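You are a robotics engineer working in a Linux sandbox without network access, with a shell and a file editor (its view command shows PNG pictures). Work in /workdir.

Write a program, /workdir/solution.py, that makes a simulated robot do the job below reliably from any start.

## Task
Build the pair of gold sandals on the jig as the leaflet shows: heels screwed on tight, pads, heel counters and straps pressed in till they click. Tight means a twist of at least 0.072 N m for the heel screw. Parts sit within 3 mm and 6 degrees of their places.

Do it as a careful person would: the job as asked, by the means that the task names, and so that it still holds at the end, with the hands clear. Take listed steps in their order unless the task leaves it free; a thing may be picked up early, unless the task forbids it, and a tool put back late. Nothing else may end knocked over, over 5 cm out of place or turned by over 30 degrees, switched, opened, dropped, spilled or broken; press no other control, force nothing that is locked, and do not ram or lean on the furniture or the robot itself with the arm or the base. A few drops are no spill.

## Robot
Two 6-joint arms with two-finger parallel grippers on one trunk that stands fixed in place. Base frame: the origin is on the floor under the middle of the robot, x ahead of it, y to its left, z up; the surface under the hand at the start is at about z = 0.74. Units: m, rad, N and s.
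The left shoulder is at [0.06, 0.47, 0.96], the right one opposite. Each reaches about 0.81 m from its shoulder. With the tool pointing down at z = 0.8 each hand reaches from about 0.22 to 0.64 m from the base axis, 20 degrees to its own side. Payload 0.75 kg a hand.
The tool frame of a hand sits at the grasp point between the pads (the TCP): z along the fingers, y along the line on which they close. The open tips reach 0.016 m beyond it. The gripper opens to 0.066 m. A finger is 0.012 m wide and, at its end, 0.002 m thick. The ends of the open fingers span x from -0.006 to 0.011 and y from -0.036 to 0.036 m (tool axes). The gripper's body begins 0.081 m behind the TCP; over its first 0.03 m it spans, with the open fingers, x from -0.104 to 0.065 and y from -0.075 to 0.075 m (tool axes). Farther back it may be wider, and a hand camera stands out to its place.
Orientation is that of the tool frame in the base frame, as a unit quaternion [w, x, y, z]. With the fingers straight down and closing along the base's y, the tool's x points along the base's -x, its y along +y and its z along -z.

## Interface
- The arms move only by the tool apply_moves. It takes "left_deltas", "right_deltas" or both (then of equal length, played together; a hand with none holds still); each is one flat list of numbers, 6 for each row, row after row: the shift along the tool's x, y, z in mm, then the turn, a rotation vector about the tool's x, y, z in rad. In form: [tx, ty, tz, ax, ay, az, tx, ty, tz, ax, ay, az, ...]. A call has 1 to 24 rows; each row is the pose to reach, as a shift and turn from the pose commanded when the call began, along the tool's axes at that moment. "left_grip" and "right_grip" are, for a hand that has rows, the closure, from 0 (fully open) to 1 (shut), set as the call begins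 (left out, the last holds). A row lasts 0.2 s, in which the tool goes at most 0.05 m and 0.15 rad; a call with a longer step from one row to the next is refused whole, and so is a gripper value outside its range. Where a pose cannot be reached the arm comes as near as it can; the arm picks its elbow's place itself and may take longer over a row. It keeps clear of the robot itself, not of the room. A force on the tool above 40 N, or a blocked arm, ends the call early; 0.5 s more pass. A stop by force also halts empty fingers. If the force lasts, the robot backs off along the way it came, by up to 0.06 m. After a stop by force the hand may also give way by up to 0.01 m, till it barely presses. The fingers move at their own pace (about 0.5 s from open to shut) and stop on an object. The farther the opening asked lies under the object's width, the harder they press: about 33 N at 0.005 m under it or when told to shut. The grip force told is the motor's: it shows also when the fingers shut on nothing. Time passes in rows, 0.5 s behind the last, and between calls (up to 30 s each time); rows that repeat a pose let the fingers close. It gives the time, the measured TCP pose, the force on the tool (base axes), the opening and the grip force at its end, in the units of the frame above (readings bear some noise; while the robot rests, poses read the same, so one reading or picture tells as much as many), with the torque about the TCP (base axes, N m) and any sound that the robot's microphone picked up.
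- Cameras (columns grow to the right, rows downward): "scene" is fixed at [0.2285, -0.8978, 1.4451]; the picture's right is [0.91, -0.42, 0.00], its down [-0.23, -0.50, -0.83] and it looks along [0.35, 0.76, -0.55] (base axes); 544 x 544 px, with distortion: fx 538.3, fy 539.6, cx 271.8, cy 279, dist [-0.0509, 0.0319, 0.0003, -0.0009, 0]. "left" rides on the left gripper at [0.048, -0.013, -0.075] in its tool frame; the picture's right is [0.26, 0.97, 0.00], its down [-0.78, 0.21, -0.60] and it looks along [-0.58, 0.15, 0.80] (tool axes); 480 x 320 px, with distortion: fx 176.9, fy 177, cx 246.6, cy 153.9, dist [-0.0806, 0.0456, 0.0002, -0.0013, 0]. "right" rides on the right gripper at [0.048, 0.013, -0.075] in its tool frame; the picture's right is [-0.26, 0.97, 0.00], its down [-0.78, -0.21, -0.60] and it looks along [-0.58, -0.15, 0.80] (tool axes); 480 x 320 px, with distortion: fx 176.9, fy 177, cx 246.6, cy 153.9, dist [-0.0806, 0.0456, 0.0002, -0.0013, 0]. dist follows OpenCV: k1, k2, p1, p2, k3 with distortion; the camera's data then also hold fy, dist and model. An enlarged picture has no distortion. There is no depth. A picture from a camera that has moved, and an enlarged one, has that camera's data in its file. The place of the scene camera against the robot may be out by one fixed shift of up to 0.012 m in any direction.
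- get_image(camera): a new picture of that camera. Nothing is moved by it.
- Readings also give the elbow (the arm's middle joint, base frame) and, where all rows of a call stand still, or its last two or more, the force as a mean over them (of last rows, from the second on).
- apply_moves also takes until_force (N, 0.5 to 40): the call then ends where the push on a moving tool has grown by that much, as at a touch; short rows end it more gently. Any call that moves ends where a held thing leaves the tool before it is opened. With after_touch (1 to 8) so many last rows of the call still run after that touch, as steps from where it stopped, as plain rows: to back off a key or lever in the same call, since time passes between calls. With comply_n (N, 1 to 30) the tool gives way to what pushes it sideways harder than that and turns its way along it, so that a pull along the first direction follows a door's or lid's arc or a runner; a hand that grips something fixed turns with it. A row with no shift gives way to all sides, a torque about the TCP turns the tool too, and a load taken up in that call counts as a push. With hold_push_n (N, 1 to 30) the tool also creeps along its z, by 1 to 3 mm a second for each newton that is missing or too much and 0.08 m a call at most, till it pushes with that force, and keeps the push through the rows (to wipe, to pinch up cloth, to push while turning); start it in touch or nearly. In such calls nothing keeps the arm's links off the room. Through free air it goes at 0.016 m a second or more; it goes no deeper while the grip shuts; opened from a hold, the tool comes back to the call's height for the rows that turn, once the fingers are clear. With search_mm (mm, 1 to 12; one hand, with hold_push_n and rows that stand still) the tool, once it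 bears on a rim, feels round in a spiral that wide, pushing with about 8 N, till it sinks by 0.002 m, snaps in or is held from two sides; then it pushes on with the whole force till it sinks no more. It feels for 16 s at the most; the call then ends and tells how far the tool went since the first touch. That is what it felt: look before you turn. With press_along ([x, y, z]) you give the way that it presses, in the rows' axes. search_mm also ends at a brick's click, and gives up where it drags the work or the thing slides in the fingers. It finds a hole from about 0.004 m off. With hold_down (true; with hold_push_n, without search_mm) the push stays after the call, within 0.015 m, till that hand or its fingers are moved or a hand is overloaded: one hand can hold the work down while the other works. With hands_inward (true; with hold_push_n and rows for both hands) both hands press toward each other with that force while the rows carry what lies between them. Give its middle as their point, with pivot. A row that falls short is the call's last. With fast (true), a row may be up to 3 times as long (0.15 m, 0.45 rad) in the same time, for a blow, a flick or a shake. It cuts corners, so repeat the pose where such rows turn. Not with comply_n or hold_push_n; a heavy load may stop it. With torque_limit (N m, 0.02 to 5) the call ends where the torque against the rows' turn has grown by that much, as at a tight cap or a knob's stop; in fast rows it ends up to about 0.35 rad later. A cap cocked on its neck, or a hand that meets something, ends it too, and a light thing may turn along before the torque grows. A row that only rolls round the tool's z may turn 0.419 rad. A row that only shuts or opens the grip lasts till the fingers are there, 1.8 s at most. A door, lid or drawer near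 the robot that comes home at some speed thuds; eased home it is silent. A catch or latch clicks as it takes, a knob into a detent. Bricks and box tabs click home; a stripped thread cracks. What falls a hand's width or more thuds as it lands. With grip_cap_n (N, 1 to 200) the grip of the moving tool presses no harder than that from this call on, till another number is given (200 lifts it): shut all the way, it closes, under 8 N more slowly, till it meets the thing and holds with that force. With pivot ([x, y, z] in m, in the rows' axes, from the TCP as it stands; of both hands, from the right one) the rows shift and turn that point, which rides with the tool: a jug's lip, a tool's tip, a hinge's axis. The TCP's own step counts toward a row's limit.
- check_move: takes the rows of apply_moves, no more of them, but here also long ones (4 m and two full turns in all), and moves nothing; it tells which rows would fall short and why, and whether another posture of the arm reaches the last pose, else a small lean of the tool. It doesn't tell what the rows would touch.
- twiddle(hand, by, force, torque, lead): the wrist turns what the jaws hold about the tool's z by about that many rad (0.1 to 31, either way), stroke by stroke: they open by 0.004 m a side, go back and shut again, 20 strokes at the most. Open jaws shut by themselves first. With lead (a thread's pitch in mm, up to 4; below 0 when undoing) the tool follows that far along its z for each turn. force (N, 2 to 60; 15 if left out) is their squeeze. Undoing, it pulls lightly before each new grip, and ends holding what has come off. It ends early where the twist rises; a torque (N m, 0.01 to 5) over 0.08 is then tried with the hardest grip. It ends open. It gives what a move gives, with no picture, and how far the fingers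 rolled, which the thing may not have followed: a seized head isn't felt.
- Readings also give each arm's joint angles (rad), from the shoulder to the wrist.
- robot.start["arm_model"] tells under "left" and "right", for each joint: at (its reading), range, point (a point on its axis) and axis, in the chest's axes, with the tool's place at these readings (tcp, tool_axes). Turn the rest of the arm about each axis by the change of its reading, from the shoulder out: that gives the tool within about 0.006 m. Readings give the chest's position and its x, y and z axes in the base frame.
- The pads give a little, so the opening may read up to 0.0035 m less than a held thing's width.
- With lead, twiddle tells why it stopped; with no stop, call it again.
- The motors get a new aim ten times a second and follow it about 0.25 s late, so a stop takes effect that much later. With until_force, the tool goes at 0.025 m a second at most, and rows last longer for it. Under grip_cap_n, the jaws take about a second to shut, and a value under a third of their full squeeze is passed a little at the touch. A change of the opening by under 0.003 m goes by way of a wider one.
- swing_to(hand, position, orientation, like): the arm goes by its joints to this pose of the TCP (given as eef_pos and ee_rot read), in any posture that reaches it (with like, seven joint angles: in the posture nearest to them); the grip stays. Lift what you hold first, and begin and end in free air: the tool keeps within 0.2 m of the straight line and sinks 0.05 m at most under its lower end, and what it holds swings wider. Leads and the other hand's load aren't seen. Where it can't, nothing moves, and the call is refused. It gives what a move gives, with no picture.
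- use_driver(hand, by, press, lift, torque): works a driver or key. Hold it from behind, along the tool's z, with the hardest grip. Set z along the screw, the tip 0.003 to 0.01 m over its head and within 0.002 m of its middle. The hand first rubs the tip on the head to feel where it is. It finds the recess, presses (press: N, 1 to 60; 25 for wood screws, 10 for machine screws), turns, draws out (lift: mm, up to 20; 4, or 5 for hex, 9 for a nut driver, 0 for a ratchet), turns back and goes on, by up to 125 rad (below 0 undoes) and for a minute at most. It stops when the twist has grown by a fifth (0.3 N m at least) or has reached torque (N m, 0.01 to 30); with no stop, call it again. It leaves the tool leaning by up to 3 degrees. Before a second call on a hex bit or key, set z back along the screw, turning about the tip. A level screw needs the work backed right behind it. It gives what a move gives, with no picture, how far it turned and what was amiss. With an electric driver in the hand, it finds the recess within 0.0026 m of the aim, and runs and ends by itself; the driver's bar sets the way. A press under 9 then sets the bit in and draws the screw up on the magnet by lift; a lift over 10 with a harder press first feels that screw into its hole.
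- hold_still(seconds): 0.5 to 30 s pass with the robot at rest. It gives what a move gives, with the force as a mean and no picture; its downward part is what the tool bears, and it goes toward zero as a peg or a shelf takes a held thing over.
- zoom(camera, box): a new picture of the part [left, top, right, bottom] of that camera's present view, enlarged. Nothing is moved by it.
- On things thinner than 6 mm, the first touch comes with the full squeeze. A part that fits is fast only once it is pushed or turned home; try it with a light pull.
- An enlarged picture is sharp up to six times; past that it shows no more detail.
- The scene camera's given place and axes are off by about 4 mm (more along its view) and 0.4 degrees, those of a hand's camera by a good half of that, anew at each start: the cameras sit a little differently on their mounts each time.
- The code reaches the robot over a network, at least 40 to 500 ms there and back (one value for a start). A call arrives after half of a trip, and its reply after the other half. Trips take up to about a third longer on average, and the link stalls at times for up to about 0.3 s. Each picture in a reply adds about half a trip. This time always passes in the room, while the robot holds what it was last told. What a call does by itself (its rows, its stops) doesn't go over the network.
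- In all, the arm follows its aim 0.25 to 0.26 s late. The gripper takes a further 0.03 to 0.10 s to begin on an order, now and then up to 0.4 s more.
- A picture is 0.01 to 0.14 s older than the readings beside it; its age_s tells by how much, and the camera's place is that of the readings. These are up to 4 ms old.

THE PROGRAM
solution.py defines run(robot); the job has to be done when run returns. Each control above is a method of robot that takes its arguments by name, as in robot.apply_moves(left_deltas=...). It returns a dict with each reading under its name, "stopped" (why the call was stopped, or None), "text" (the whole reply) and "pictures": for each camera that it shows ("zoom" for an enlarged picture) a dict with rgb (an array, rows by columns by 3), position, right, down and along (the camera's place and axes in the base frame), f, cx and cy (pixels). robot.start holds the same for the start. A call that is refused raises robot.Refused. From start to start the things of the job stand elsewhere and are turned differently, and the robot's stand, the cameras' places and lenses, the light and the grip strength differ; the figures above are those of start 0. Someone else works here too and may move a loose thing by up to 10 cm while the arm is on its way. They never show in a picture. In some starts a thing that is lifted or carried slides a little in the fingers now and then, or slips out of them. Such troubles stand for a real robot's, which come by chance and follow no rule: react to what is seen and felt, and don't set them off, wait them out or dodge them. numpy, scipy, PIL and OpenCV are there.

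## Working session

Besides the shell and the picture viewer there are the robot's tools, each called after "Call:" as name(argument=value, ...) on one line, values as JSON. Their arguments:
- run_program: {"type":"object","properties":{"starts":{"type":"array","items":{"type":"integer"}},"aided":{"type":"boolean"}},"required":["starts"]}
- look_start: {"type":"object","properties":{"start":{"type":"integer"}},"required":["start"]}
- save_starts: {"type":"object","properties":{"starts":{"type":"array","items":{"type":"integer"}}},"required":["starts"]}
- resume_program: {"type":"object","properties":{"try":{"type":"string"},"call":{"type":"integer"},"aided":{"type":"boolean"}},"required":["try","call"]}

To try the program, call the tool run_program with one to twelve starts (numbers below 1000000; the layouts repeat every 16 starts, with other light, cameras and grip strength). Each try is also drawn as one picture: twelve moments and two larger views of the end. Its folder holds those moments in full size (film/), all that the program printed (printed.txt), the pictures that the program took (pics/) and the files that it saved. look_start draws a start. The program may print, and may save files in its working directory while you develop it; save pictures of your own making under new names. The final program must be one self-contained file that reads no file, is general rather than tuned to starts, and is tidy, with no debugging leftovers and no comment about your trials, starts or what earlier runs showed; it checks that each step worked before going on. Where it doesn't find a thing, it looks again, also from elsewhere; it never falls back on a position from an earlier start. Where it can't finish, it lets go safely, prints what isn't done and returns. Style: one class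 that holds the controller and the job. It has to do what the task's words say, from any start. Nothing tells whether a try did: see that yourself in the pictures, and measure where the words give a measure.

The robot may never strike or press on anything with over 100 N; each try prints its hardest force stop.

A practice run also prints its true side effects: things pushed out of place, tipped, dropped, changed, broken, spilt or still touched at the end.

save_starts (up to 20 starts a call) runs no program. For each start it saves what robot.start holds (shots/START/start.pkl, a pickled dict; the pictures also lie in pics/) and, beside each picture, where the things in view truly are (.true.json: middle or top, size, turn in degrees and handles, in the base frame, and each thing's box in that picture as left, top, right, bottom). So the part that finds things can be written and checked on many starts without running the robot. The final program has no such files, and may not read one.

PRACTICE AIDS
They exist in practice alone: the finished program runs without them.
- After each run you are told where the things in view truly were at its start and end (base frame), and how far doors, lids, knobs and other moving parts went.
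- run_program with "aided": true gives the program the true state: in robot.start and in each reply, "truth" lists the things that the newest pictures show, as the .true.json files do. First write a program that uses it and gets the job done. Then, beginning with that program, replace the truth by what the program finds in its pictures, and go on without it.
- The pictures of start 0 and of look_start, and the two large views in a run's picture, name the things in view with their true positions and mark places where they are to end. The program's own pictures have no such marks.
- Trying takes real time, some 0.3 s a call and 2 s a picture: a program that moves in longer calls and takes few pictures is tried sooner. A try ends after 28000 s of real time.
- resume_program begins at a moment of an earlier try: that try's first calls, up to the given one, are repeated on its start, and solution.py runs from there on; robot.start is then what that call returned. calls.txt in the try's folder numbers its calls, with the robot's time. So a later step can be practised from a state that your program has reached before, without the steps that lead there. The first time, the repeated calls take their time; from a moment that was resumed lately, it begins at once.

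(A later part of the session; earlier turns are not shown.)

```bash
cd /workdir; ls; wc -l src/*
```

```text
exp
pics
runs
shots
solution.py
src
start0
tmp
tools
      0 src/__pycache__
     78 src/a_geom.py
    165 src/b_mesh.py
    196 src/c_models.py
    264 src/d_vision.py
    137 src/e_arm.py
    294 src/f_plan.py
    215 src/g_find.py
    297 src/j_core.py
    242 src/k_see.py
     90 src/l_choose.py
    365 src/m_handle.py
   2343 total
```

```bash
cd /workdir; cat src/j_core.py
```

```text
# ---------------------------------------------------------------- the controller and the job

PARKED = np.array([-0.3, -0.3, 1.6, 0, 1.75, 0])
TABLE_HEIGHT = 0.74
CRUISING = 0.08
BENCH = ((-0.205, -0.56), (0.42, 0.64))
STEPS = ("heel", "sole", "screw", "pad", "counter", "wide", "bow")
CLICKING = STEPS[3:]
SPECKS = {"screw": 0.004, "pad": 0.014}
# The share of a part's outline that has to be found where it is expected, and where it is not.
SEEN, RECOGNISED = 0.55, 0.68
# How far a part may be out, level and in height (mm), in lean and in turn (degrees); for parts
# that click, after the click and before it.
FITS = {"heel": (1.5, 1.2, 2, 2.5), "sole": (2.6, 1.5, 1.5, 2), "screw": (1.8, 8, 12, 180),
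        True: (3, 3, 6, 6), False: (2.5, 5, 12, 5)}
# The point between the fingertips that goes onto a screw, and half a stroke of the wrist.
SPINDLE, STROKE = np.array([0.8, 0, 16.2]) * MM, 2.7
# How far a screw sinks for each radian, and by how many it has to be turned till it is down.
THREAD, RUN_DOWN = 0.8 * MM / (2 * math.pi), 37.0
# Where the left camera looks on its round (x, y), and from where (azimuth, height).
TOUR = ((0, 0.28, 3.14, 1.2), (-0.1, 0.13, 2.2, 1.0), (0, 0, 2.0, 0.6), (-0.12, 0.1, 0.8, 1.1),
        (0.12, 0.3, 1.7, 1.0), (-0.08, 0.38, 0, 1.2), (0, 0.46, -1.5, 1.0), (0.2, 0.42, -2.5, 0.9),
        (0.17, 0.38, 2.6, 1.2))


def make_arm(hand):
    return Record(hand=hand, base=pose(shoulder_of(hand)), bias=np.zeros(15), sightings=[],
                  joints=None, aim=None, aim_known=False, slack=np.zeros((2, 6)),
                  gap=WIDEST, opening=WIDEST, squeeze=0.0, twist=0.0, held=None, spinning=False)


def make_kind(name, shape, fold, seat, lead, entry, proud=0.0, side=1, top=None):
    """A kind of part, with its grasps and the turns that leave it looking the same.

    In mm: its seat on the shoe, the point of it that goes in first, how far above the seat that
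    point enters, how far above the seat the part is let go, and the height at which it is pressed.
    """
    grasps, lead = grasps_for(skinned(shape), pinches(name.split()[-1], side)), np.array(lead) * MM
    return Record(name=name, shape=shape, grasps=grasps, presses=pokes(top) if top else grasps[central(grasps, lead)],
                  turns=np.array([pose(turn=EZ * angle) for angle in around(fold)]),
                  seat=pose(np.array(seat) * MM), lead=lead, entry=entry * MM, proud=proud * MM)


def make_kinds():
    kinds = [make_kind("heel", heel_shape(), 1, (0, 0, 0), (0, 0, 0), 5.8),
             make_kind("screw", screw_shape(), 24, (0, 0, SEAT_TOP), (0, 0, -15), 15, 5.5),
             make_kind("pad", pad_shape(), 24, (0, 0, SEAT_TOP + 0.6), (0, 0, 0), 3.5, top=5.4),
             make_kind("counter", counter_shape(), 1, (0, 0, SEAT_TOP), (7, 0, -6), 6.4),
             make_kind("wide", strap_shape("wide"), 2, (124, 0, 8.3), (0, 0, -6), 6.4, top=41.6),
             make_kind("bow", strap_shape("bow"), 2, (168, 0, TOE_TOP), (0, 0, -6), 6.4, top=34.5)]
    kinds += [make_kind(hand + " sole", sole_shape(SIDE[hand]), 1, (0, 0, 0), (14, 0, HEEL_TOP), 5, 0, SIDE[hand])
              for hand in HANDS]
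    return {kind.name: kind for kind in kinds}


def rolled(arm):
    """How far the last joint is commanded to be turned, clockwise as seen from the hand."""
    return -SIDE[arm.hand] * arm.aim[5]


def middle_of(part):
    return apply(world(part), part.shape.middle)


class Cobbler:
    """Builds the pair of sandals."""

    def __init__(self, robot):
        self.robot = robot
        self.arms = {hand: make_arm(hand) for hand in HANDS}
        self.kinds = make_kinds()
        self.table = node(np.eye(4), shape=table_shape())
        self.board = node(np.eye(4), shape=board_shape())
        self.jig = node(np.eye(4), shape=jig_shape())
        self.driver = node(pose((0, -0.378, 0.024)), shape=driver_shape())
        self.leaflet = node(pose((0.18, 0, 0), EY * LEAFLET_LEAN), shape=leaflet_shape(300))
        self.fixed = [self.table, self.board, self.jig, self.driver, self.leaflet]
        self.limbs = Record(fingers=[finger_shape(side) for side in (1, -1)], palm=palm_shape(),
                            lens=lens_shape(), link=link_shape())
        self.parts = []
        for hand in HANDS:
            self.add_part(hand + " sole", pose(np.array([-76, 180 * SIDE[hand], MAT_TOP]) * MM))
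            self.add_part("pad", pose(np.array([-125, 285 * SIDE[hand], 17.7]) * MM))
        self.shoes = {side: {} for side in HANDS}
        self.clicks = self.pops = 0
        self.note(robot.start)
        for arm in self.arms.values():
            arm.aim = arm.joints + lag(arm.hand, arm.joints)[0]

    def add_part(self, name, frame):
        kind = self.kinds[name]
        self.parts.append(node(frame, shape=kind.shape, kind=kind, fast=False, in_doubt=False, missed=[],
                               turned=0.0))
        return self.parts[-1]

    def bodies(self, *but):
        return [body for body in self.fixed + self.parts if not among(body, but)]

    def other(self, arm):
        return self.arms[OTHER[arm.hand]]

    # ------------------------------------------------------------ moving

    def note(self, reply):
        """Take in the readings of a reply."""
        for arm in self.arms.values():
            arm.joints, arm.gap = read_joints(arm.hand, reply), reply[arm.hand + "_finger_gap"]
            arm.squeeze = reply[arm.hand + "_finger_force"]
            arm.twist = -np.dot(reply[arm.hand + "_moment"], forward(arm.hand, arm.joints)[:3, 2])
            if arm.held is not None:
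                arm.held.parent.local = tool_at(arm, arm.joints)
        heard = " ".join(line for line in reply["text"].splitlines() if line.startswith("heard"))
        self.clicks += "snap" in heard
        self.pops += "pop" in heard
        return reply

    def send(self, arm, aims, gap=None):
        """Command a run of joint angles, one for each row."""
        poses = [forward(arm.hand, arm.aim)]
        for before, aim in zip([arm.aim] + list(aims), aims):
            shift, turn = apart(forward(arm.hand, aim), poses[-1])
            cuts = int(max(shift / 0.047, turn / 0.142)) + 1
            poses += [forward(arm.hand, joints) for joints in np.linspace(before, aim, cuts + 1)[1:]]
        for first in range(0, len(poses) - 1, 24):
            self.play(arm, inv(poses[first]) @ poses[first + 1:first + 25], gap)
        arm.aim = aims[-1]

    def play(self, arm, rows, gap):
        """One call of rows, each a pose as seen from the one commanded now."""
        order = {arm.hand + "_deltas": [float(v) for row in rows for v in (*row[:3, 3] / MM, *rotvec(row))]}
        if gap is not None:
            order[arm.hand + "_grip"] = float(np.clip(1 - gap / WIDEST, 0, 1))
        reply = self.note(self.robot.apply_moves(**order))
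        if reply["stopped"] or "out of reach" in reply["text"]:
            arm.aim, arm.aim_known = arm.joints, False
            raise RuntimeError(reply["stopped"] or "the %s arm fell short" % arm.hand)

    def roll(self, arm, by, gap=None):
        """Turn the last joint alone, clockwise as seen from the hand."""
        self.play(arm, [pose(turn=EZ * angle) for angle in np.linspace(0, by, int(abs(by) / 0.41) + 2)[1:]], gap)
        arm.aim = arm.aim - SIDE[arm.hand] * by * np.eye(6)[5]

    def swing(self, arm, joints):
        """Go by the joints through free air. This also makes the commanded pose known again."""
        aim = joints + lag(arm.hand, joints)[0]
        tool = shifted(forward(arm.hand, aim), shoulder_of(arm.hand))
        x, y, z, w = Rotation.from_matrix(tool[:3, :3]).as_quat().tolist()
        self.note(self.robot.swing_to(hand=arm.hand, position=tool[:3, 3].tolist(),
                                      orientation=[w, x, y, z], like=np.insert(aim, 2, 0).tolist()))
        arm.aim, arm.aim_known = aim, True

    def follow(self, arm, path, pace, gap=None):
        """Take the joints along a path, leading each by its sag and friction; pace is m a row."""
        path = np.vstack([arm.joints, path])
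        tools = [forward(arm.hand, joints) for joints in path]
        strides = np.array([apart(a, b) for a, b in zip(tools, tools[1:])]) / (pace, min(8 * pace, 0.125))
        gone = np.r_[0, np.cumsum(strides.max(1) + 1e-9)]
        speeds = np.r_[0.5, np.ones(int(gone[-1])), 0.5, 0.25] if gone[-1] > 1 else np.ones(1)
        marks = np.r_[0, np.cumsum(speeds)] * gone[-1] / speeds.sum()
        rows = np.array([np.interp(marks, gone, column) for column in path.T]).T
        aims, way = [], np.zeros(6)
        for before, joints in zip(rows, rows[1:]):
            way = np.clip(way + (joints - before) / 0.0006, -1, 1)
            sag, friction = lag(arm.hand, joints)
            middle = joints + sag + arm.slack.mean(0)
            aims.append(middle + way * (friction + (arm.slack[1] - arm.slack[0]) / 2))
        self.send(arm, aims + [aims[-1], middle], gap)
        short, run = path[-1] - arm.joints, rows[-1] - rows[max(len(rows) - 4, 0)]
        if np.abs(short).max() < 0.03 and arm.aim_known and arm.joints[2] > STEADY_ELBOW:
            for k, sign in enumerate((-1, 1)):
                arm.slack[k] += 0.35 * np.clip(short, -0.008, 0.008) * (way == sign) * (run * sign > 0.008)

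    def line(self, arm, start, goal):
        """Joints along the straight line between two tool poses."""
        step = offset(goal, start)
        count = int(np.linalg.norm(step * (1, 1, 1, 0.2, 0.2, 0.2)) / 0.008) + 2
        return joints_for(arm, np.array([nudged(start, step * k) for k in np.linspace(0, 1, count)]))

    def glide(self, arm, goal, pace=0.01, gap=None):
        self.follow(arm, self.line(arm, tool_at(arm, arm.joints), goal)[1:], pace, gap)

    def settle(self, arm, goal, within, point=TIP, tries=6):
        """Correct the tool till a point of it is within so many mm (level, height) of its goal."""
        for _ in range(tries):
            wrong = self.miss(arm, goal, point)[:3] / MM
            if np.hypot(*wrong[:2]) < within[0] and abs(wrong[2]) < within[1]:
                return
            if np.abs(wrong).max() > 4:
                self.glide(arm, goal, 0.004)
            else:
                self.follow(arm, [arm.joints + small_move(arm, self.miss(arm, goal, point), point)], 0.004)

    def nudge(self, arm, step, point):
        self.send(arm, [arm.aim + small_move(arm, step, point)])

    def miss(self, arm, goal, point):
        """The step that would take a point of the tool, and its axes, to their goal."""
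        return offset(goal @ pose(point), tool_at(arm, arm.joints) @ pose(point))

    def grip(self, arm, gap):
        self.send(arm, [arm.aim] * (3 if gap else 5), gap)

    def push(self, arm, force, point):
        """Lean down on a point of the work with so many newtons."""
        lever = point - tool_at(arm, arm.joints)[:3, 3]
        wrench = (np.array([-EZ, np.cross(lever, -EZ)]) @ arm.base[:3, :3]).ravel() * force
        lead = jacobian(arm.hand, arm.joints + arm.bias[:6]).T @ wrench / STIFFNESS
        sag, friction = lag(arm.hand, arm.joints)
        aim = arm.joints + sag + arm.slack.mean(0) + lead + np.clip(3 * lead, -0.7 * friction, 0.7 * friction)
        self.send(arm, list(np.linspace(arm.aim, aim, 3)[1:]))

    def creep(self, arm, goal, point, gate, depth):
        """Lower the tool to a goal in small steps, keeping a point of it over its place.

        It slows down at the height of the gate, where the fit begins, and ends at the given
        height, at a click, or where it sinks no more. Gives the height that is left.
        """
        sag, friction = lag(arm.hand, arm.joints)
        way = joints_for(arm, shifted(tool_at(arm, arm.joints), -2 * MM * EZ)) - arm.joints
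        lead = np.clip(way / 0.001, -1, 1) * 0.8 * (friction + (arm.slack[1] - arm.slack[0]) / 2)
        self.send(arm, list(np.linspace(arm.aim, arm.joints + sag + arm.slack.mean(0) + lead, 4)[1:]))
        clicks, stalled, most = self.clicks, 0.0, np.repeat([1.5 * MM, 0.01], 3)
        for _ in range(45):
            wrong = self.miss(arm, goal, point)
            height = -wrong[2]
            if height < depth or self.clicks > clicks or stalled > (4.5 if height < gate + 2 * MM else 10) * MM:
                break
            step = np.clip(0.7 * wrong, -most, most) * (0.3 if height < gate - 1.5 * MM else 1)
            step[2] = -np.clip(0.3 * abs(height - gate), 0.8 * MM, 2.5 * MM)
            if 0 < height - gate < 2.5 * MM and np.hypot(*wrong[:2]) > 0.55 * MM:
                step[2] = -0.25 * MM
            self.nudge(arm, step, point)
            sunk = height + self.miss(arm, goal, point)[2]
            stalled = max(stalled - step[2] - sunk, 0) * (0.6 if sunk > 0.5 * MM else 1)
        return height

    def clearance(self, arm, balls, enough):
        """The least room that balls on an arm have from things and from the other arm."""
        other = self.other(arm)
        return np.array([room(balls, self.bodies(arm.held), enough).min(),
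                         between(balls, arm_balls(other, other.joints)).min()])

    def raised(self, arm, joints, height):
        """The joints with the tool lifted to a height, and drawn in where the arm is stretched."""
        tool = tool_at(arm, joints)
        rise = max(height - tool[2, 3], 0)
        inward = unit((arm.base[:3, 3] - tool[:3, 3]) * (1, 1, 0))
        options = joints_for(arm, np.array([shifted(tool, rise * (EZ + k * inward)) for k in (0, 0.3, 0.7)]))
        return np.clip(options[np.argmax(np.minimum(leeway(options), 0.05))], JOINT_LOW - 0.1, JOINT_HIGH + 0.1)

    def route(self, arm, goal):
        """The lowest clear path of joints to the goal, or None. Only its ends dip among the parts."""
        ends = np.array([arm_balls(arm, joints) for joints in (arm.joints, goal)])
        wanted = np.clip(self.clearance(arm, ends, 0.025) - 3 * MM, (-np.inf, 0.015), (0.02, 0.035))
        for detour, height in itertools.product((0, 0.35, 0.7, 1), (0, 0.11, 0.15, 0.2, 0.28)):
            corners = [arm.joints, self.raised(arm, arm.joints, height), self.raised(arm, goal, height), goal]
            if detour:
                corners[2:2] = [c + detour * (PARKED - c) * (1, 1, 1, 1, 1, 0) for c in corners[1:3]]
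            path = np.vstack([np.linspace(a, b, 2 + int(np.abs((b - a) * (5, 5, 4, 2, 2, 1)).max() / 0.15))[1:]
                              for a, b in zip(corners, corners[1:])])
            balls = np.array([arm_balls(arm, joints) for joints in path])
            away = np.linalg.norm(balls[:, None, 0, :2] - ends[:, 0, :2], axis=-1)
            floor = np.minimum((lowest(ends) - 0.012 + 0.7 * away).min(1), CRUISING)
            if np.all((lowest(balls) > floor) & off_trunk(arm, balls)) and np.all(self.clearance(arm, balls, 0.025) > wanted):
                return path
        return None

    def travel(self, arm, goal, gap=None):
        """Go through free air to a tool pose; an idle other arm makes way if it has to."""
        path = self.route(arm, joints_for(arm, goal))
        if path is None and self.other(arm).held is None:
            self.park(self.other(arm))
            path = self.route(arm, joints_for(arm, goal))
        if path is None:
            raise RuntimeError("no clear way for the %s arm" % arm.hand)
        self.follow(arm, path, 0.04 if arm.held is None else 0.025, gap)

    def park(self, arm):
        path = self.route(arm, PARKED) if np.abs(arm.joints - PARKED).max() > 0.05 else None
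        if path is not None:
            self.follow(arm, path, 0.04)

    def approach(self, arm, before, goal, gap=None):
        """Travel to a pose from which the tool will go on to a goal; an idle other arm keeps away."""
        other = self.other(arm)
        balls = np.array([arm_balls(arm, joints_for(arm, tool)) for tool in (before, goal)])
        if other.held is None and between(balls, arm_balls(other, other.joints)).min() < 0.045:
            self.park(other)
        self.travel(arm, before, gap)

    def back_off(self, arm, distance=0.045):
        """Draw the open fingers out along their length."""
        path = self.line(arm, tool_at(arm, arm.joints), tool_at(arm, arm.joints) @ pose(-distance * EZ))
        self.follow(arm, path[1:3], 0.004)
        self.follow(arm, path[3:], 0.015)
```

```bash
cd /workdir; cat src/m_handle.py
```

```text
    # ------------------------------------------------------------ handling

    def attach(self, arm, part):
        tool = tool_at(arm, arm.joints)
        part.local, part.parent, arm.held = inv(tool) @ world(part), node(tool), part

    def detach(self, arm):
        part, arm.held = arm.held, None
        part.local, part.parent = world(part), None

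    def close_in(self, arm, part, grasp):
        """Bring the open fingers to their place on a part, after a last look at where it is."""
        tool, giver = world(part) @ grasp.tool[0], self.holder(part)
        arm.opening = grasp.opening[0]
        self.approach(arm, tool @ pose(-0.045 * EZ), tool, arm.opening)
        if self.measure(self.glance([arm], part), part, (1.5, 1.5) if giver else ((1.5, 1.5, 0.4), 1.5)) < SEEN:
            part.in_doubt = True
            raise RuntimeError("the %s is not where it was" % part.kind.name)
        tool = world(part) @ grasp.tool[0]
        self.glide(arm, tool @ pose(-0.02 * EZ))
        self.settle(arm, tool @ pose(-0.016 * EZ), (1.5, 1.5), tries=2)
        return tool

    def pinch_part(self, arm, part, grasp):
        """Shut the fingers on a part. Tells whether they hold something of its width."""
        tool = self.close_in(arm, part, grasp)
        self.glide(arm, shifted(tool, MM * EZ), 0.004)
        self.settle(arm, tool, (0.8, 0.7))
        self.grip(arm, 0)
        if max(0.8 * MM, 0.5 * grasp.width[0] - 2 * MM) < arm.gap < grasp.width[0] + 4 * MM:
            return
        part.missed.append(grasp.tool[0])
        part.in_doubt = True
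        self.grip(arm, arm.opening)
        self.back_off(arm)
        raise RuntimeError("the fingers missed the " + part.kind.name)

    def measure_in_hand(self, arm):
        """Find out how a part sits in the fingers, with the other camera too if need be."""
        part = arm.held
        views = self.glance([arm], part)
        if self.measure(views, part, (1.5, 6), reaches=(24, 14, 8, 4)) < RECOGNISED:
            point = middle_of(part)
            views += self.inspect(point, 1.2 * part.shape.radius + 0.015, 2, part,
                                  [unit(views[0].camera.local[:3, 3] - point)])
            if self.measure(views, part, (4, 15), reaches=(24, 14, 8, 4)) < RECOGNISED:
                found = recognise(views, self.bodies(part), [part.kind], point)
                if found.share < SEEN:
                    self.put_down(arm)
                    raise RuntimeError("the %s sits askew in the fingers" % part.kind.name)
                part.local = inv(part.parent.local) @ found.local
        part.in_doubt = False

    def pick(self, arm, part, grasp):
        self.pinch_part(arm, part, grasp)
        self.attach(arm, part)
        tool = tool_at(arm, arm.joints)
        self.glide(arm, shifted(tool, 0.012 * EZ), 0.003)
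        self.follow(arm, [self.raised(arm, arm.joints, tool[2, 3] + rise) for rise in (0.025, 0.045)], 0.012)
        self.measure_in_hand(arm)

    def hand_over(self, taker, part, grasp, frame):
        giver = self.other(taker)
        self.approach(giver, frame @ inv(part.local), frame @ inv(part.local))
        self.measure_in_hand(giver)
        self.pinch_part(taker, part, grasp)
        self.detach(giver)
        self.attach(taker, part)
        self.grip(giver, giver.opening)
        self.back_off(giver, 0.055)
        self.park(giver)
        self.measure_in_hand(taker)

    def put_down(self, arm):
        """Set what the arm holds on a free spot of the board, as upright as can be."""
        part, grasp, side = arm.held, self.present_grasp(arm), SIDE[arm.hand]
        turns = np.vstack([[pose(turn=EZ * angle) for angle in around(12)], ALL_TURNS])
        frames = np.array([shifted(turn, (x, side * y, (MAT_TOP - 1) * MM - lowest(carried(turn, part.shape.balls))))
                           for x in (-0.12, -0.02, 0.04, 0.1) for y in (0.16, 0.21, 0.34) for turn in turns])
        cost = strain(arm, frames @ grasp.tool[0]) - frames[:, 2, 2]
        for k in np.argsort(cost)[:min(400, np.sum(cost < np.inf))]:
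            balls = carried(shifted(frames[k], 6 * MM * EZ), part.shape.balls)
            if (room(balls, self.bodies(part), 0.01) > 4 * MM
                    and room(balls, self.bodies(part, self.table, self.board), 0.02) > 0.012
                    and effort(arm, grasp, frames[k][None], self.bodies(part)).min() < np.inf):
                tool = frames[k] @ grasp.tool[0]
                self.approach(arm, shifted(tool, 0.04 * EZ), tool)
                self.glide(arm, tool, 0.006)
                self.detach(arm)
                part.in_doubt = True
                self.grip(arm, arm.opening)
                self.back_off(arm)
                return
        raise RuntimeError("no room to put the %s down" % part.kind.name)

    def fetch(self, part, goal):
        """Get a part into a hand that can put it in. Gives that arm."""
        for _ in range(6):
            arm = self.holder(part)
            if arm is not None and self.goal_costs(arm, part, self.present_grasp(arm), goal)[0][0] < PASS_COST + 2:
                return arm
            run = self.plan(part, goal)[1]
            if arm is None and run:
                self.pick(run[0][0], part, run[0][1])
            elif len(run) > 1:
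                self.hand_over(run[1][0], part, *run[1][1:])
            elif run:
                return arm
            else:
                break
        part.in_doubt = True
        if self.holder(part) is not None:
            self.put_down(self.holder(part))
        raise RuntimeError("no way to bring the %s to its place" % part.kind.name)

    # ------------------------------------------------------------ fitting

    def marks(self, step, side):
        """The things against which the part of a step is lined up."""
        return [self.jig] + ([] if step == "heel" else [self.shoes[side]["heel" if step == "sole" else "sole"]])

    def gauge(self, arms, part, step, side, doubt=(3, 6)):
        """Measure a part against its shoe. Gives its seat, turned as the part is."""
        lead, radius = apply(world(part), part.kind.lead), min(part.shape.radius + 0.012, 0.05)
        views = [self.snap(arm, lead + 0.25 * radius * EZ, radius) for arm in arms]
        if step == "sole":
            views += self.glance(arms, part)
        if self.measure(views, part, doubt, self.marks(step, side)) < SEEN:
            part.in_doubt = True
            raise RuntimeError("the %s is not seen where it should be" % part.kind.name)
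        seat = min(self.seat(step, side) @ part.kind.turns, key=lambda frame: apart(frame, world(part))[1])
        return seat @ pose(turn=rotvec(inv(seat) @ world(part)) * EZ * (len(part.kind.turns) > 2))

    def insert(self, arm, part, step, side):
        """Put a held part into its place and let go of it there."""
        kind, above = part.kind, (part.kind.entry + 9 * MM) * EZ
        seat = self.goal_costs(arm, part, self.present_grasp(arm), self.seat(step, side))[1][0]
        self.approach(arm, shifted(seat, above + 0.025 * EZ) @ inv(part.local), seat @ inv(part.local))
        self.measure_in_hand(arm)
        self.glide(arm, shifted(seat, above + 3 * MM * EZ) @ inv(part.local))
        spots = kind.lead + np.outer((0, 1, -1), min(kind.shape.radius / 2, 0.02) * EY)
        arms = self.watch(arm, apply(seat, np.vstack([spots + kind.entry * EZ, spots + above])), part)
        clicks = self.clicks
        for aside in ((0, 0), (0, 0), (0.7, 0), (-0.35, 0.6), (-0.35, -0.6)):
            for _ in range(3):
                seat = self.gauge(arms, part, step, side)
                wrong = offset(world(part) @ pose(kind.lead), shifted(seat, above) @ pose(kind.lead))
                if np.hypot(*wrong[:2]) < 2.5 * MM and wrong[2] > -3 * MM and np.linalg.norm(wrong[3:]) < 2 * DEG:
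                    break
                self.glide(arm, shifted(seat, above) @ inv(part.local), 0.004)
            tool = shifted(seat, np.r_[aside, 0] * MM) @ inv(part.local)
            height = self.creep(arm, tool, apply(part.local, kind.lead), kind.entry, kind.proud + 0.2 * MM)
            if self.clicks > clicks or height < max(kind.entry - 2.5 * MM, 3 * MM) - kind.proud / 2:
                break
            self.glide(arm, shifted(tool_at(arm, arm.joints), above - height * EZ), 0.004)
        else:
            part.missed.append(inv(part.local))
            self.put_down(arm)
            raise RuntimeError("the %s does not go in" % kind.name)
        if step in CLICKING and central(self.present_grasp(arm), kind.lead)[0]:
            self.bear_down(arm, apply(seat, kind.lead), clicks)
        self.detach(arm)
        self.shoes[side][step] = part
        part.fast = step != "screw" and (step not in CLICKING or self.clicks > clicks)
        self.grip(arm, arm.opening)
        self.back_off(arm)
        self.check(arms, step, side)

    def bear_down(self, arm, point, clicks):
        """Press harder and harder till there is one more click than there were."""
        start = tool_at(arm, arm.joints)
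        for force in (2, 5, 8, 11, 14, 17, 20):
            if self.clicks == clicks and apart(tool_at(arm, arm.joints), start)[0] < 5 * MM:
                self.push(arm, force, point)
        self.push(arm, 2, point)

    def check(self, arms, step, side):
        """See that a part sits in its place; if not, it counts as loose again."""
        part = self.shoes[side].pop(step)
        seat = self.gauge(arms, part, step, side, (1.5, 3))
        wrong = offset(world(part), seat)
        level_, height, lean, turn = FITS[step if step in FITS else part.fast]
        if (np.hypot(*wrong[:2]) > level_ * MM or abs(wrong[2]) > height * MM
                or np.hypot(*wrong[3:5]) > lean * DEG or abs(wrong[5]) > turn * DEG):
            raise RuntimeError("the %s does not sit right" % part.kind.name)
        self.shoes[side][step] = part

    def press(self, step, side):
        """Press a part that stands in its holes till it clicks."""
        part = self.shoes[side][step]
        ways = part.kind.presses
        own = ways.cost + sum(1.0 * alike(ways, tool) for tool in part.missed)
        costs = np.array([own + effort(arm, ways, world(part)[None], self.bodies(part))[0] for arm in self.arms.values()])
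        if costs.min() == np.inf:
            raise RuntimeError("no way to press the " + step)
        hand, k = np.unravel_index(costs.argmin(), costs.shape)
        arm, way, clicks = self.arms[HANDS[hand]], ways[[k]], self.clicks
        part.missed.append(way.tool[0])
        if way.width[0] > 0:
            self.pinch_part(arm, part, way)
        else:
            tool = world(part) @ way.tool[0]
            self.approach(arm, shifted(tool, 0.03 * EZ), tool, 2 * MM)
            self.glide(arm, shifted(tool, 7 * MM * EZ))
            self.creep(arm, tool, TIP, 0, -3 * MM)
        self.bear_down(arm, apply(world(part), part.kind.lead), clicks)
        part.fast = self.clicks > clicks
        self.grip(arm, max(way.opening[0], 2 * MM))
        self.back_off(arm)
        self.check(self.watch(arm, middle_of(part)[None], part), step, side)

    def over_screw(self, screw):
        """The arm that can stand most nearly upright on a screw, and the axes of its tool there."""
        for lean, arm in itertools.product(np.arange(15) * DEG, self.free_arms(middle_of(screw))):
            outward = unit((middle_of(screw) - arm.base[:3, 3]) * (1, 1, 0))
            axes = rot(np.cross(outward, EZ) * lean) @ facing(-EZ, np.cross(EZ, outward))
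            tools = np.array([pose(middle_of(screw) + rise * EZ, axes) @ pose(-SPINDLE) for rise in (-0.005, 0.02)])
            if leeway(joints_for(arm, tools)).min() > 0.02:
                return arm, axes
        raise RuntimeError("the screw is out of reach")

    def find_head(self, arms, side):
        """Measure where a screw's head is now. Gives how far it should stand proud."""
        screw = self.shoes[side]["screw"]
        proud = max(RUN_DOWN - screw.turned, 0) * THREAD
        screw.local[2, 3] = self.seat("screw", side)[2, 3] + proud
        views = [self.snap(arm, world(screw)[:3, 3], 0.03) for arm in arms]
        self.measure(views, screw, ((1.2, 1.2, 0.3), 0.5), self.marks("screw", side))
        return proud

    def on_screw(self, arm, axes, side, height):
        """The tool's pose with its tips so high over a screw's seat, and its last joint as it is."""
        place = np.r_[world(self.shoes[side]["screw"])[:2, 3], self.seat("screw", side)[2, 3] + height]
        joints = np.r_[joints_for(arm, pose(place, axes) @ pose(-SPINDLE))[:5], arm.joints[5]]
        return pose(place, tool_at(arm, joints)[:3, :3]) @ pose(-SPINDLE)

    def stroke(self, arm, screw, twists):
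        """Turn a gripped screw as far as the wrist goes. Tells whether the fingers slip on it.

        The hand bears down meanwhile, lest the thread drag the heel round in its socket.
        """
        self.push(arm, 5, world(screw)[:3, 3])
        while rolled(arm) < STROKE - 0.3:
            by = min(STROKE - rolled(arm), np.clip(RUN_DOWN - 2 - screw.turned, 0.68, 2.8))
            self.roll(arm, by)
            screw.turned += by
            twists.append(arm.twist)
            print("      %.1f %.3f %.1f" % (screw.turned, arm.twist, arm.gap / MM), self.near("screw", screw), self.near("heel", screw)[1:])  # DEV
            slipping = (0.04 + 0.0016 * arm.squeeze) * np.interp(screw.turned - RUN_DOWN, (6, 16), (1, 0.7))
            if screw.turned > RUN_DOWN + 3 and len(twists) > 2 and np.mean(twists[-5:]) > slipping:
                return True
        return False

    def tighten(self, side):
        """Run a screw down with the fingers, stroke by stroke, till they slip on its head."""
        screw = self.shoes[side]["screw"]
        arm, axes = self.over_screw(screw)
        over = pose(world(screw)[:3, 3], axes) @ pose(-SPINDLE)
        arm.spinning, arm.opening = True, 0.018
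        self.approach(arm, shifted(over, 0.016 * EZ), over, arm.opening)
        self.roll(arm, -STROKE - rolled(arm))
        arms = self.watch(arm, world(screw)[:3, 3] + np.outer((0.002, 0.012), EZ), screw)
        twists, snug = [], False
        for _ in range(14):
            self.roll(arm, -STROKE - rolled(arm))
            proud = self.find_head(arms, side)
            self.settle(arm, self.on_screw(arm, axes, side, proud + 4 * MM), (2, 2.5), SPINDLE, 2)
            depth = proud - (2 if proud > 1.5 * MM else 4) * MM
            self.creep(arm, self.on_screw(arm, axes, side, 0), SPINDLE, depth - MM, depth)
            self.grip(arm, 0)
            if 0.006 < arm.gap < 0.011:
                snug = self.stroke(arm, screw, twists)
                self.push(arm, 1, world(screw)[:3, 3])
            self.grip(arm, arm.opening)
            if snug or screw.turned > RUN_DOWN + 20:
                break
            self.glide(arm, self.on_screw(arm, axes, side, proud + 4 * MM), 0.004)
        self.back_off(arm, 0.025)
        arm.spinning = False
        proud = world(screw)[2, 3] - self.gauge(arms, screw, "screw", side, ((1.5, 1.5, 3), 1))[2, 3]
        if not snug:
            raise RuntimeError("the screw does not get tight")
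        screw.local, screw.fast = self.seat("screw", side), True

    # ------------------------------------------------------------ the job

    def undone(self):
        """The steps that are left, in the leaflet's order, each with the shoes that need it."""
        left = [(step, [side for side, shoe in self.shoes.items() if step not in shoe or not shoe[step].fast])
                for step in STEPS]
        return [(step, sides) for step, sides in left if sides]

    def get_ready(self):
        """Free the hands after a mishap, and make sure of whatever is in doubt."""
        for arm in self.arms.values():
            if arm.held is not None and arm.gap < 0.8 * MM:
                part = arm.held
                self.detach(arm)
                middle = middle_of(part)
                part.local, part.in_doubt = shifted(part.local, (ground(middle) + 0.012 - middle[2]) * EZ), True
        for arm in sorted(self.arms.values(), key=lambda arm: arm.held is not None):
            arm.spinning = False
            if arm.held is None and self.clearance(arm, arm_balls(arm, arm.joints), 0.02).min() < 0.008:
                self.grip(arm, arm.opening)
                self.back_off(arm)
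            if not arm.aim_known:
                tool = tool_at(arm, arm.joints)
                self.follow(arm, [self.raised(arm, arm.joints, tool[2, 3] + rise) for rise in (0.015, 0.04)], 0.006)
                self.swing(arm, arm.joints)
        for part in [part for part in self.parts if part.in_doubt]:
            if self.holder(part) is None:
                self.find_again(part)
            else:
                self.measure_in_hand(self.holder(part))
        if self.missing():
            self.search_bench()

    def advance(self):
        """Do the next thing that the leaflet asks for."""
        step, sides = self.undone()[0]
        begun = [side for side in sides if step in self.shoes[side]]
        if not begun:
            side, part = self.choose(step, sides)
            self.insert(self.fetch(part, self.seat(step, side)), part, step, side)
        elif step == "screw":
            self.tighten(begun[0])
        else:
            self.press(step, begun[0])

    def start_up(self):
        self.find_board()
        for arm in self.arms.values():
            self.survey(arm)
        for arm in self.arms.values():
            self.swing(arm, arm.joints)

    def build(self):
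        self.start_up()
        mishaps = dict.fromkeys(STEPS, 0)
        while self.undone():
            try:
                self.get_ready()
                self.advance()
            except (RuntimeError, self.robot.Refused) as trouble:
                print("Mishap:", trouble)
                self.mishap()  # DEV
                mishaps[self.undone()[0][0]] += 1
                if max(mishaps.values()) > 8:
                    raise

    def run(self):
        try:
            self.build()
        except (RuntimeError, self.robot.Refused) as trouble:
            print("Giving up:", trouble)
        for arm in self.arms.values():
            if arm.held is not None:
                self.put_down(arm)
            self.park(arm)
        for step, sides in self.undone():
            print("Not done: %s of the %s sandal" % (step, " and the ".join(sides)))


def run(robot):
    Cobbler(robot).run()
```

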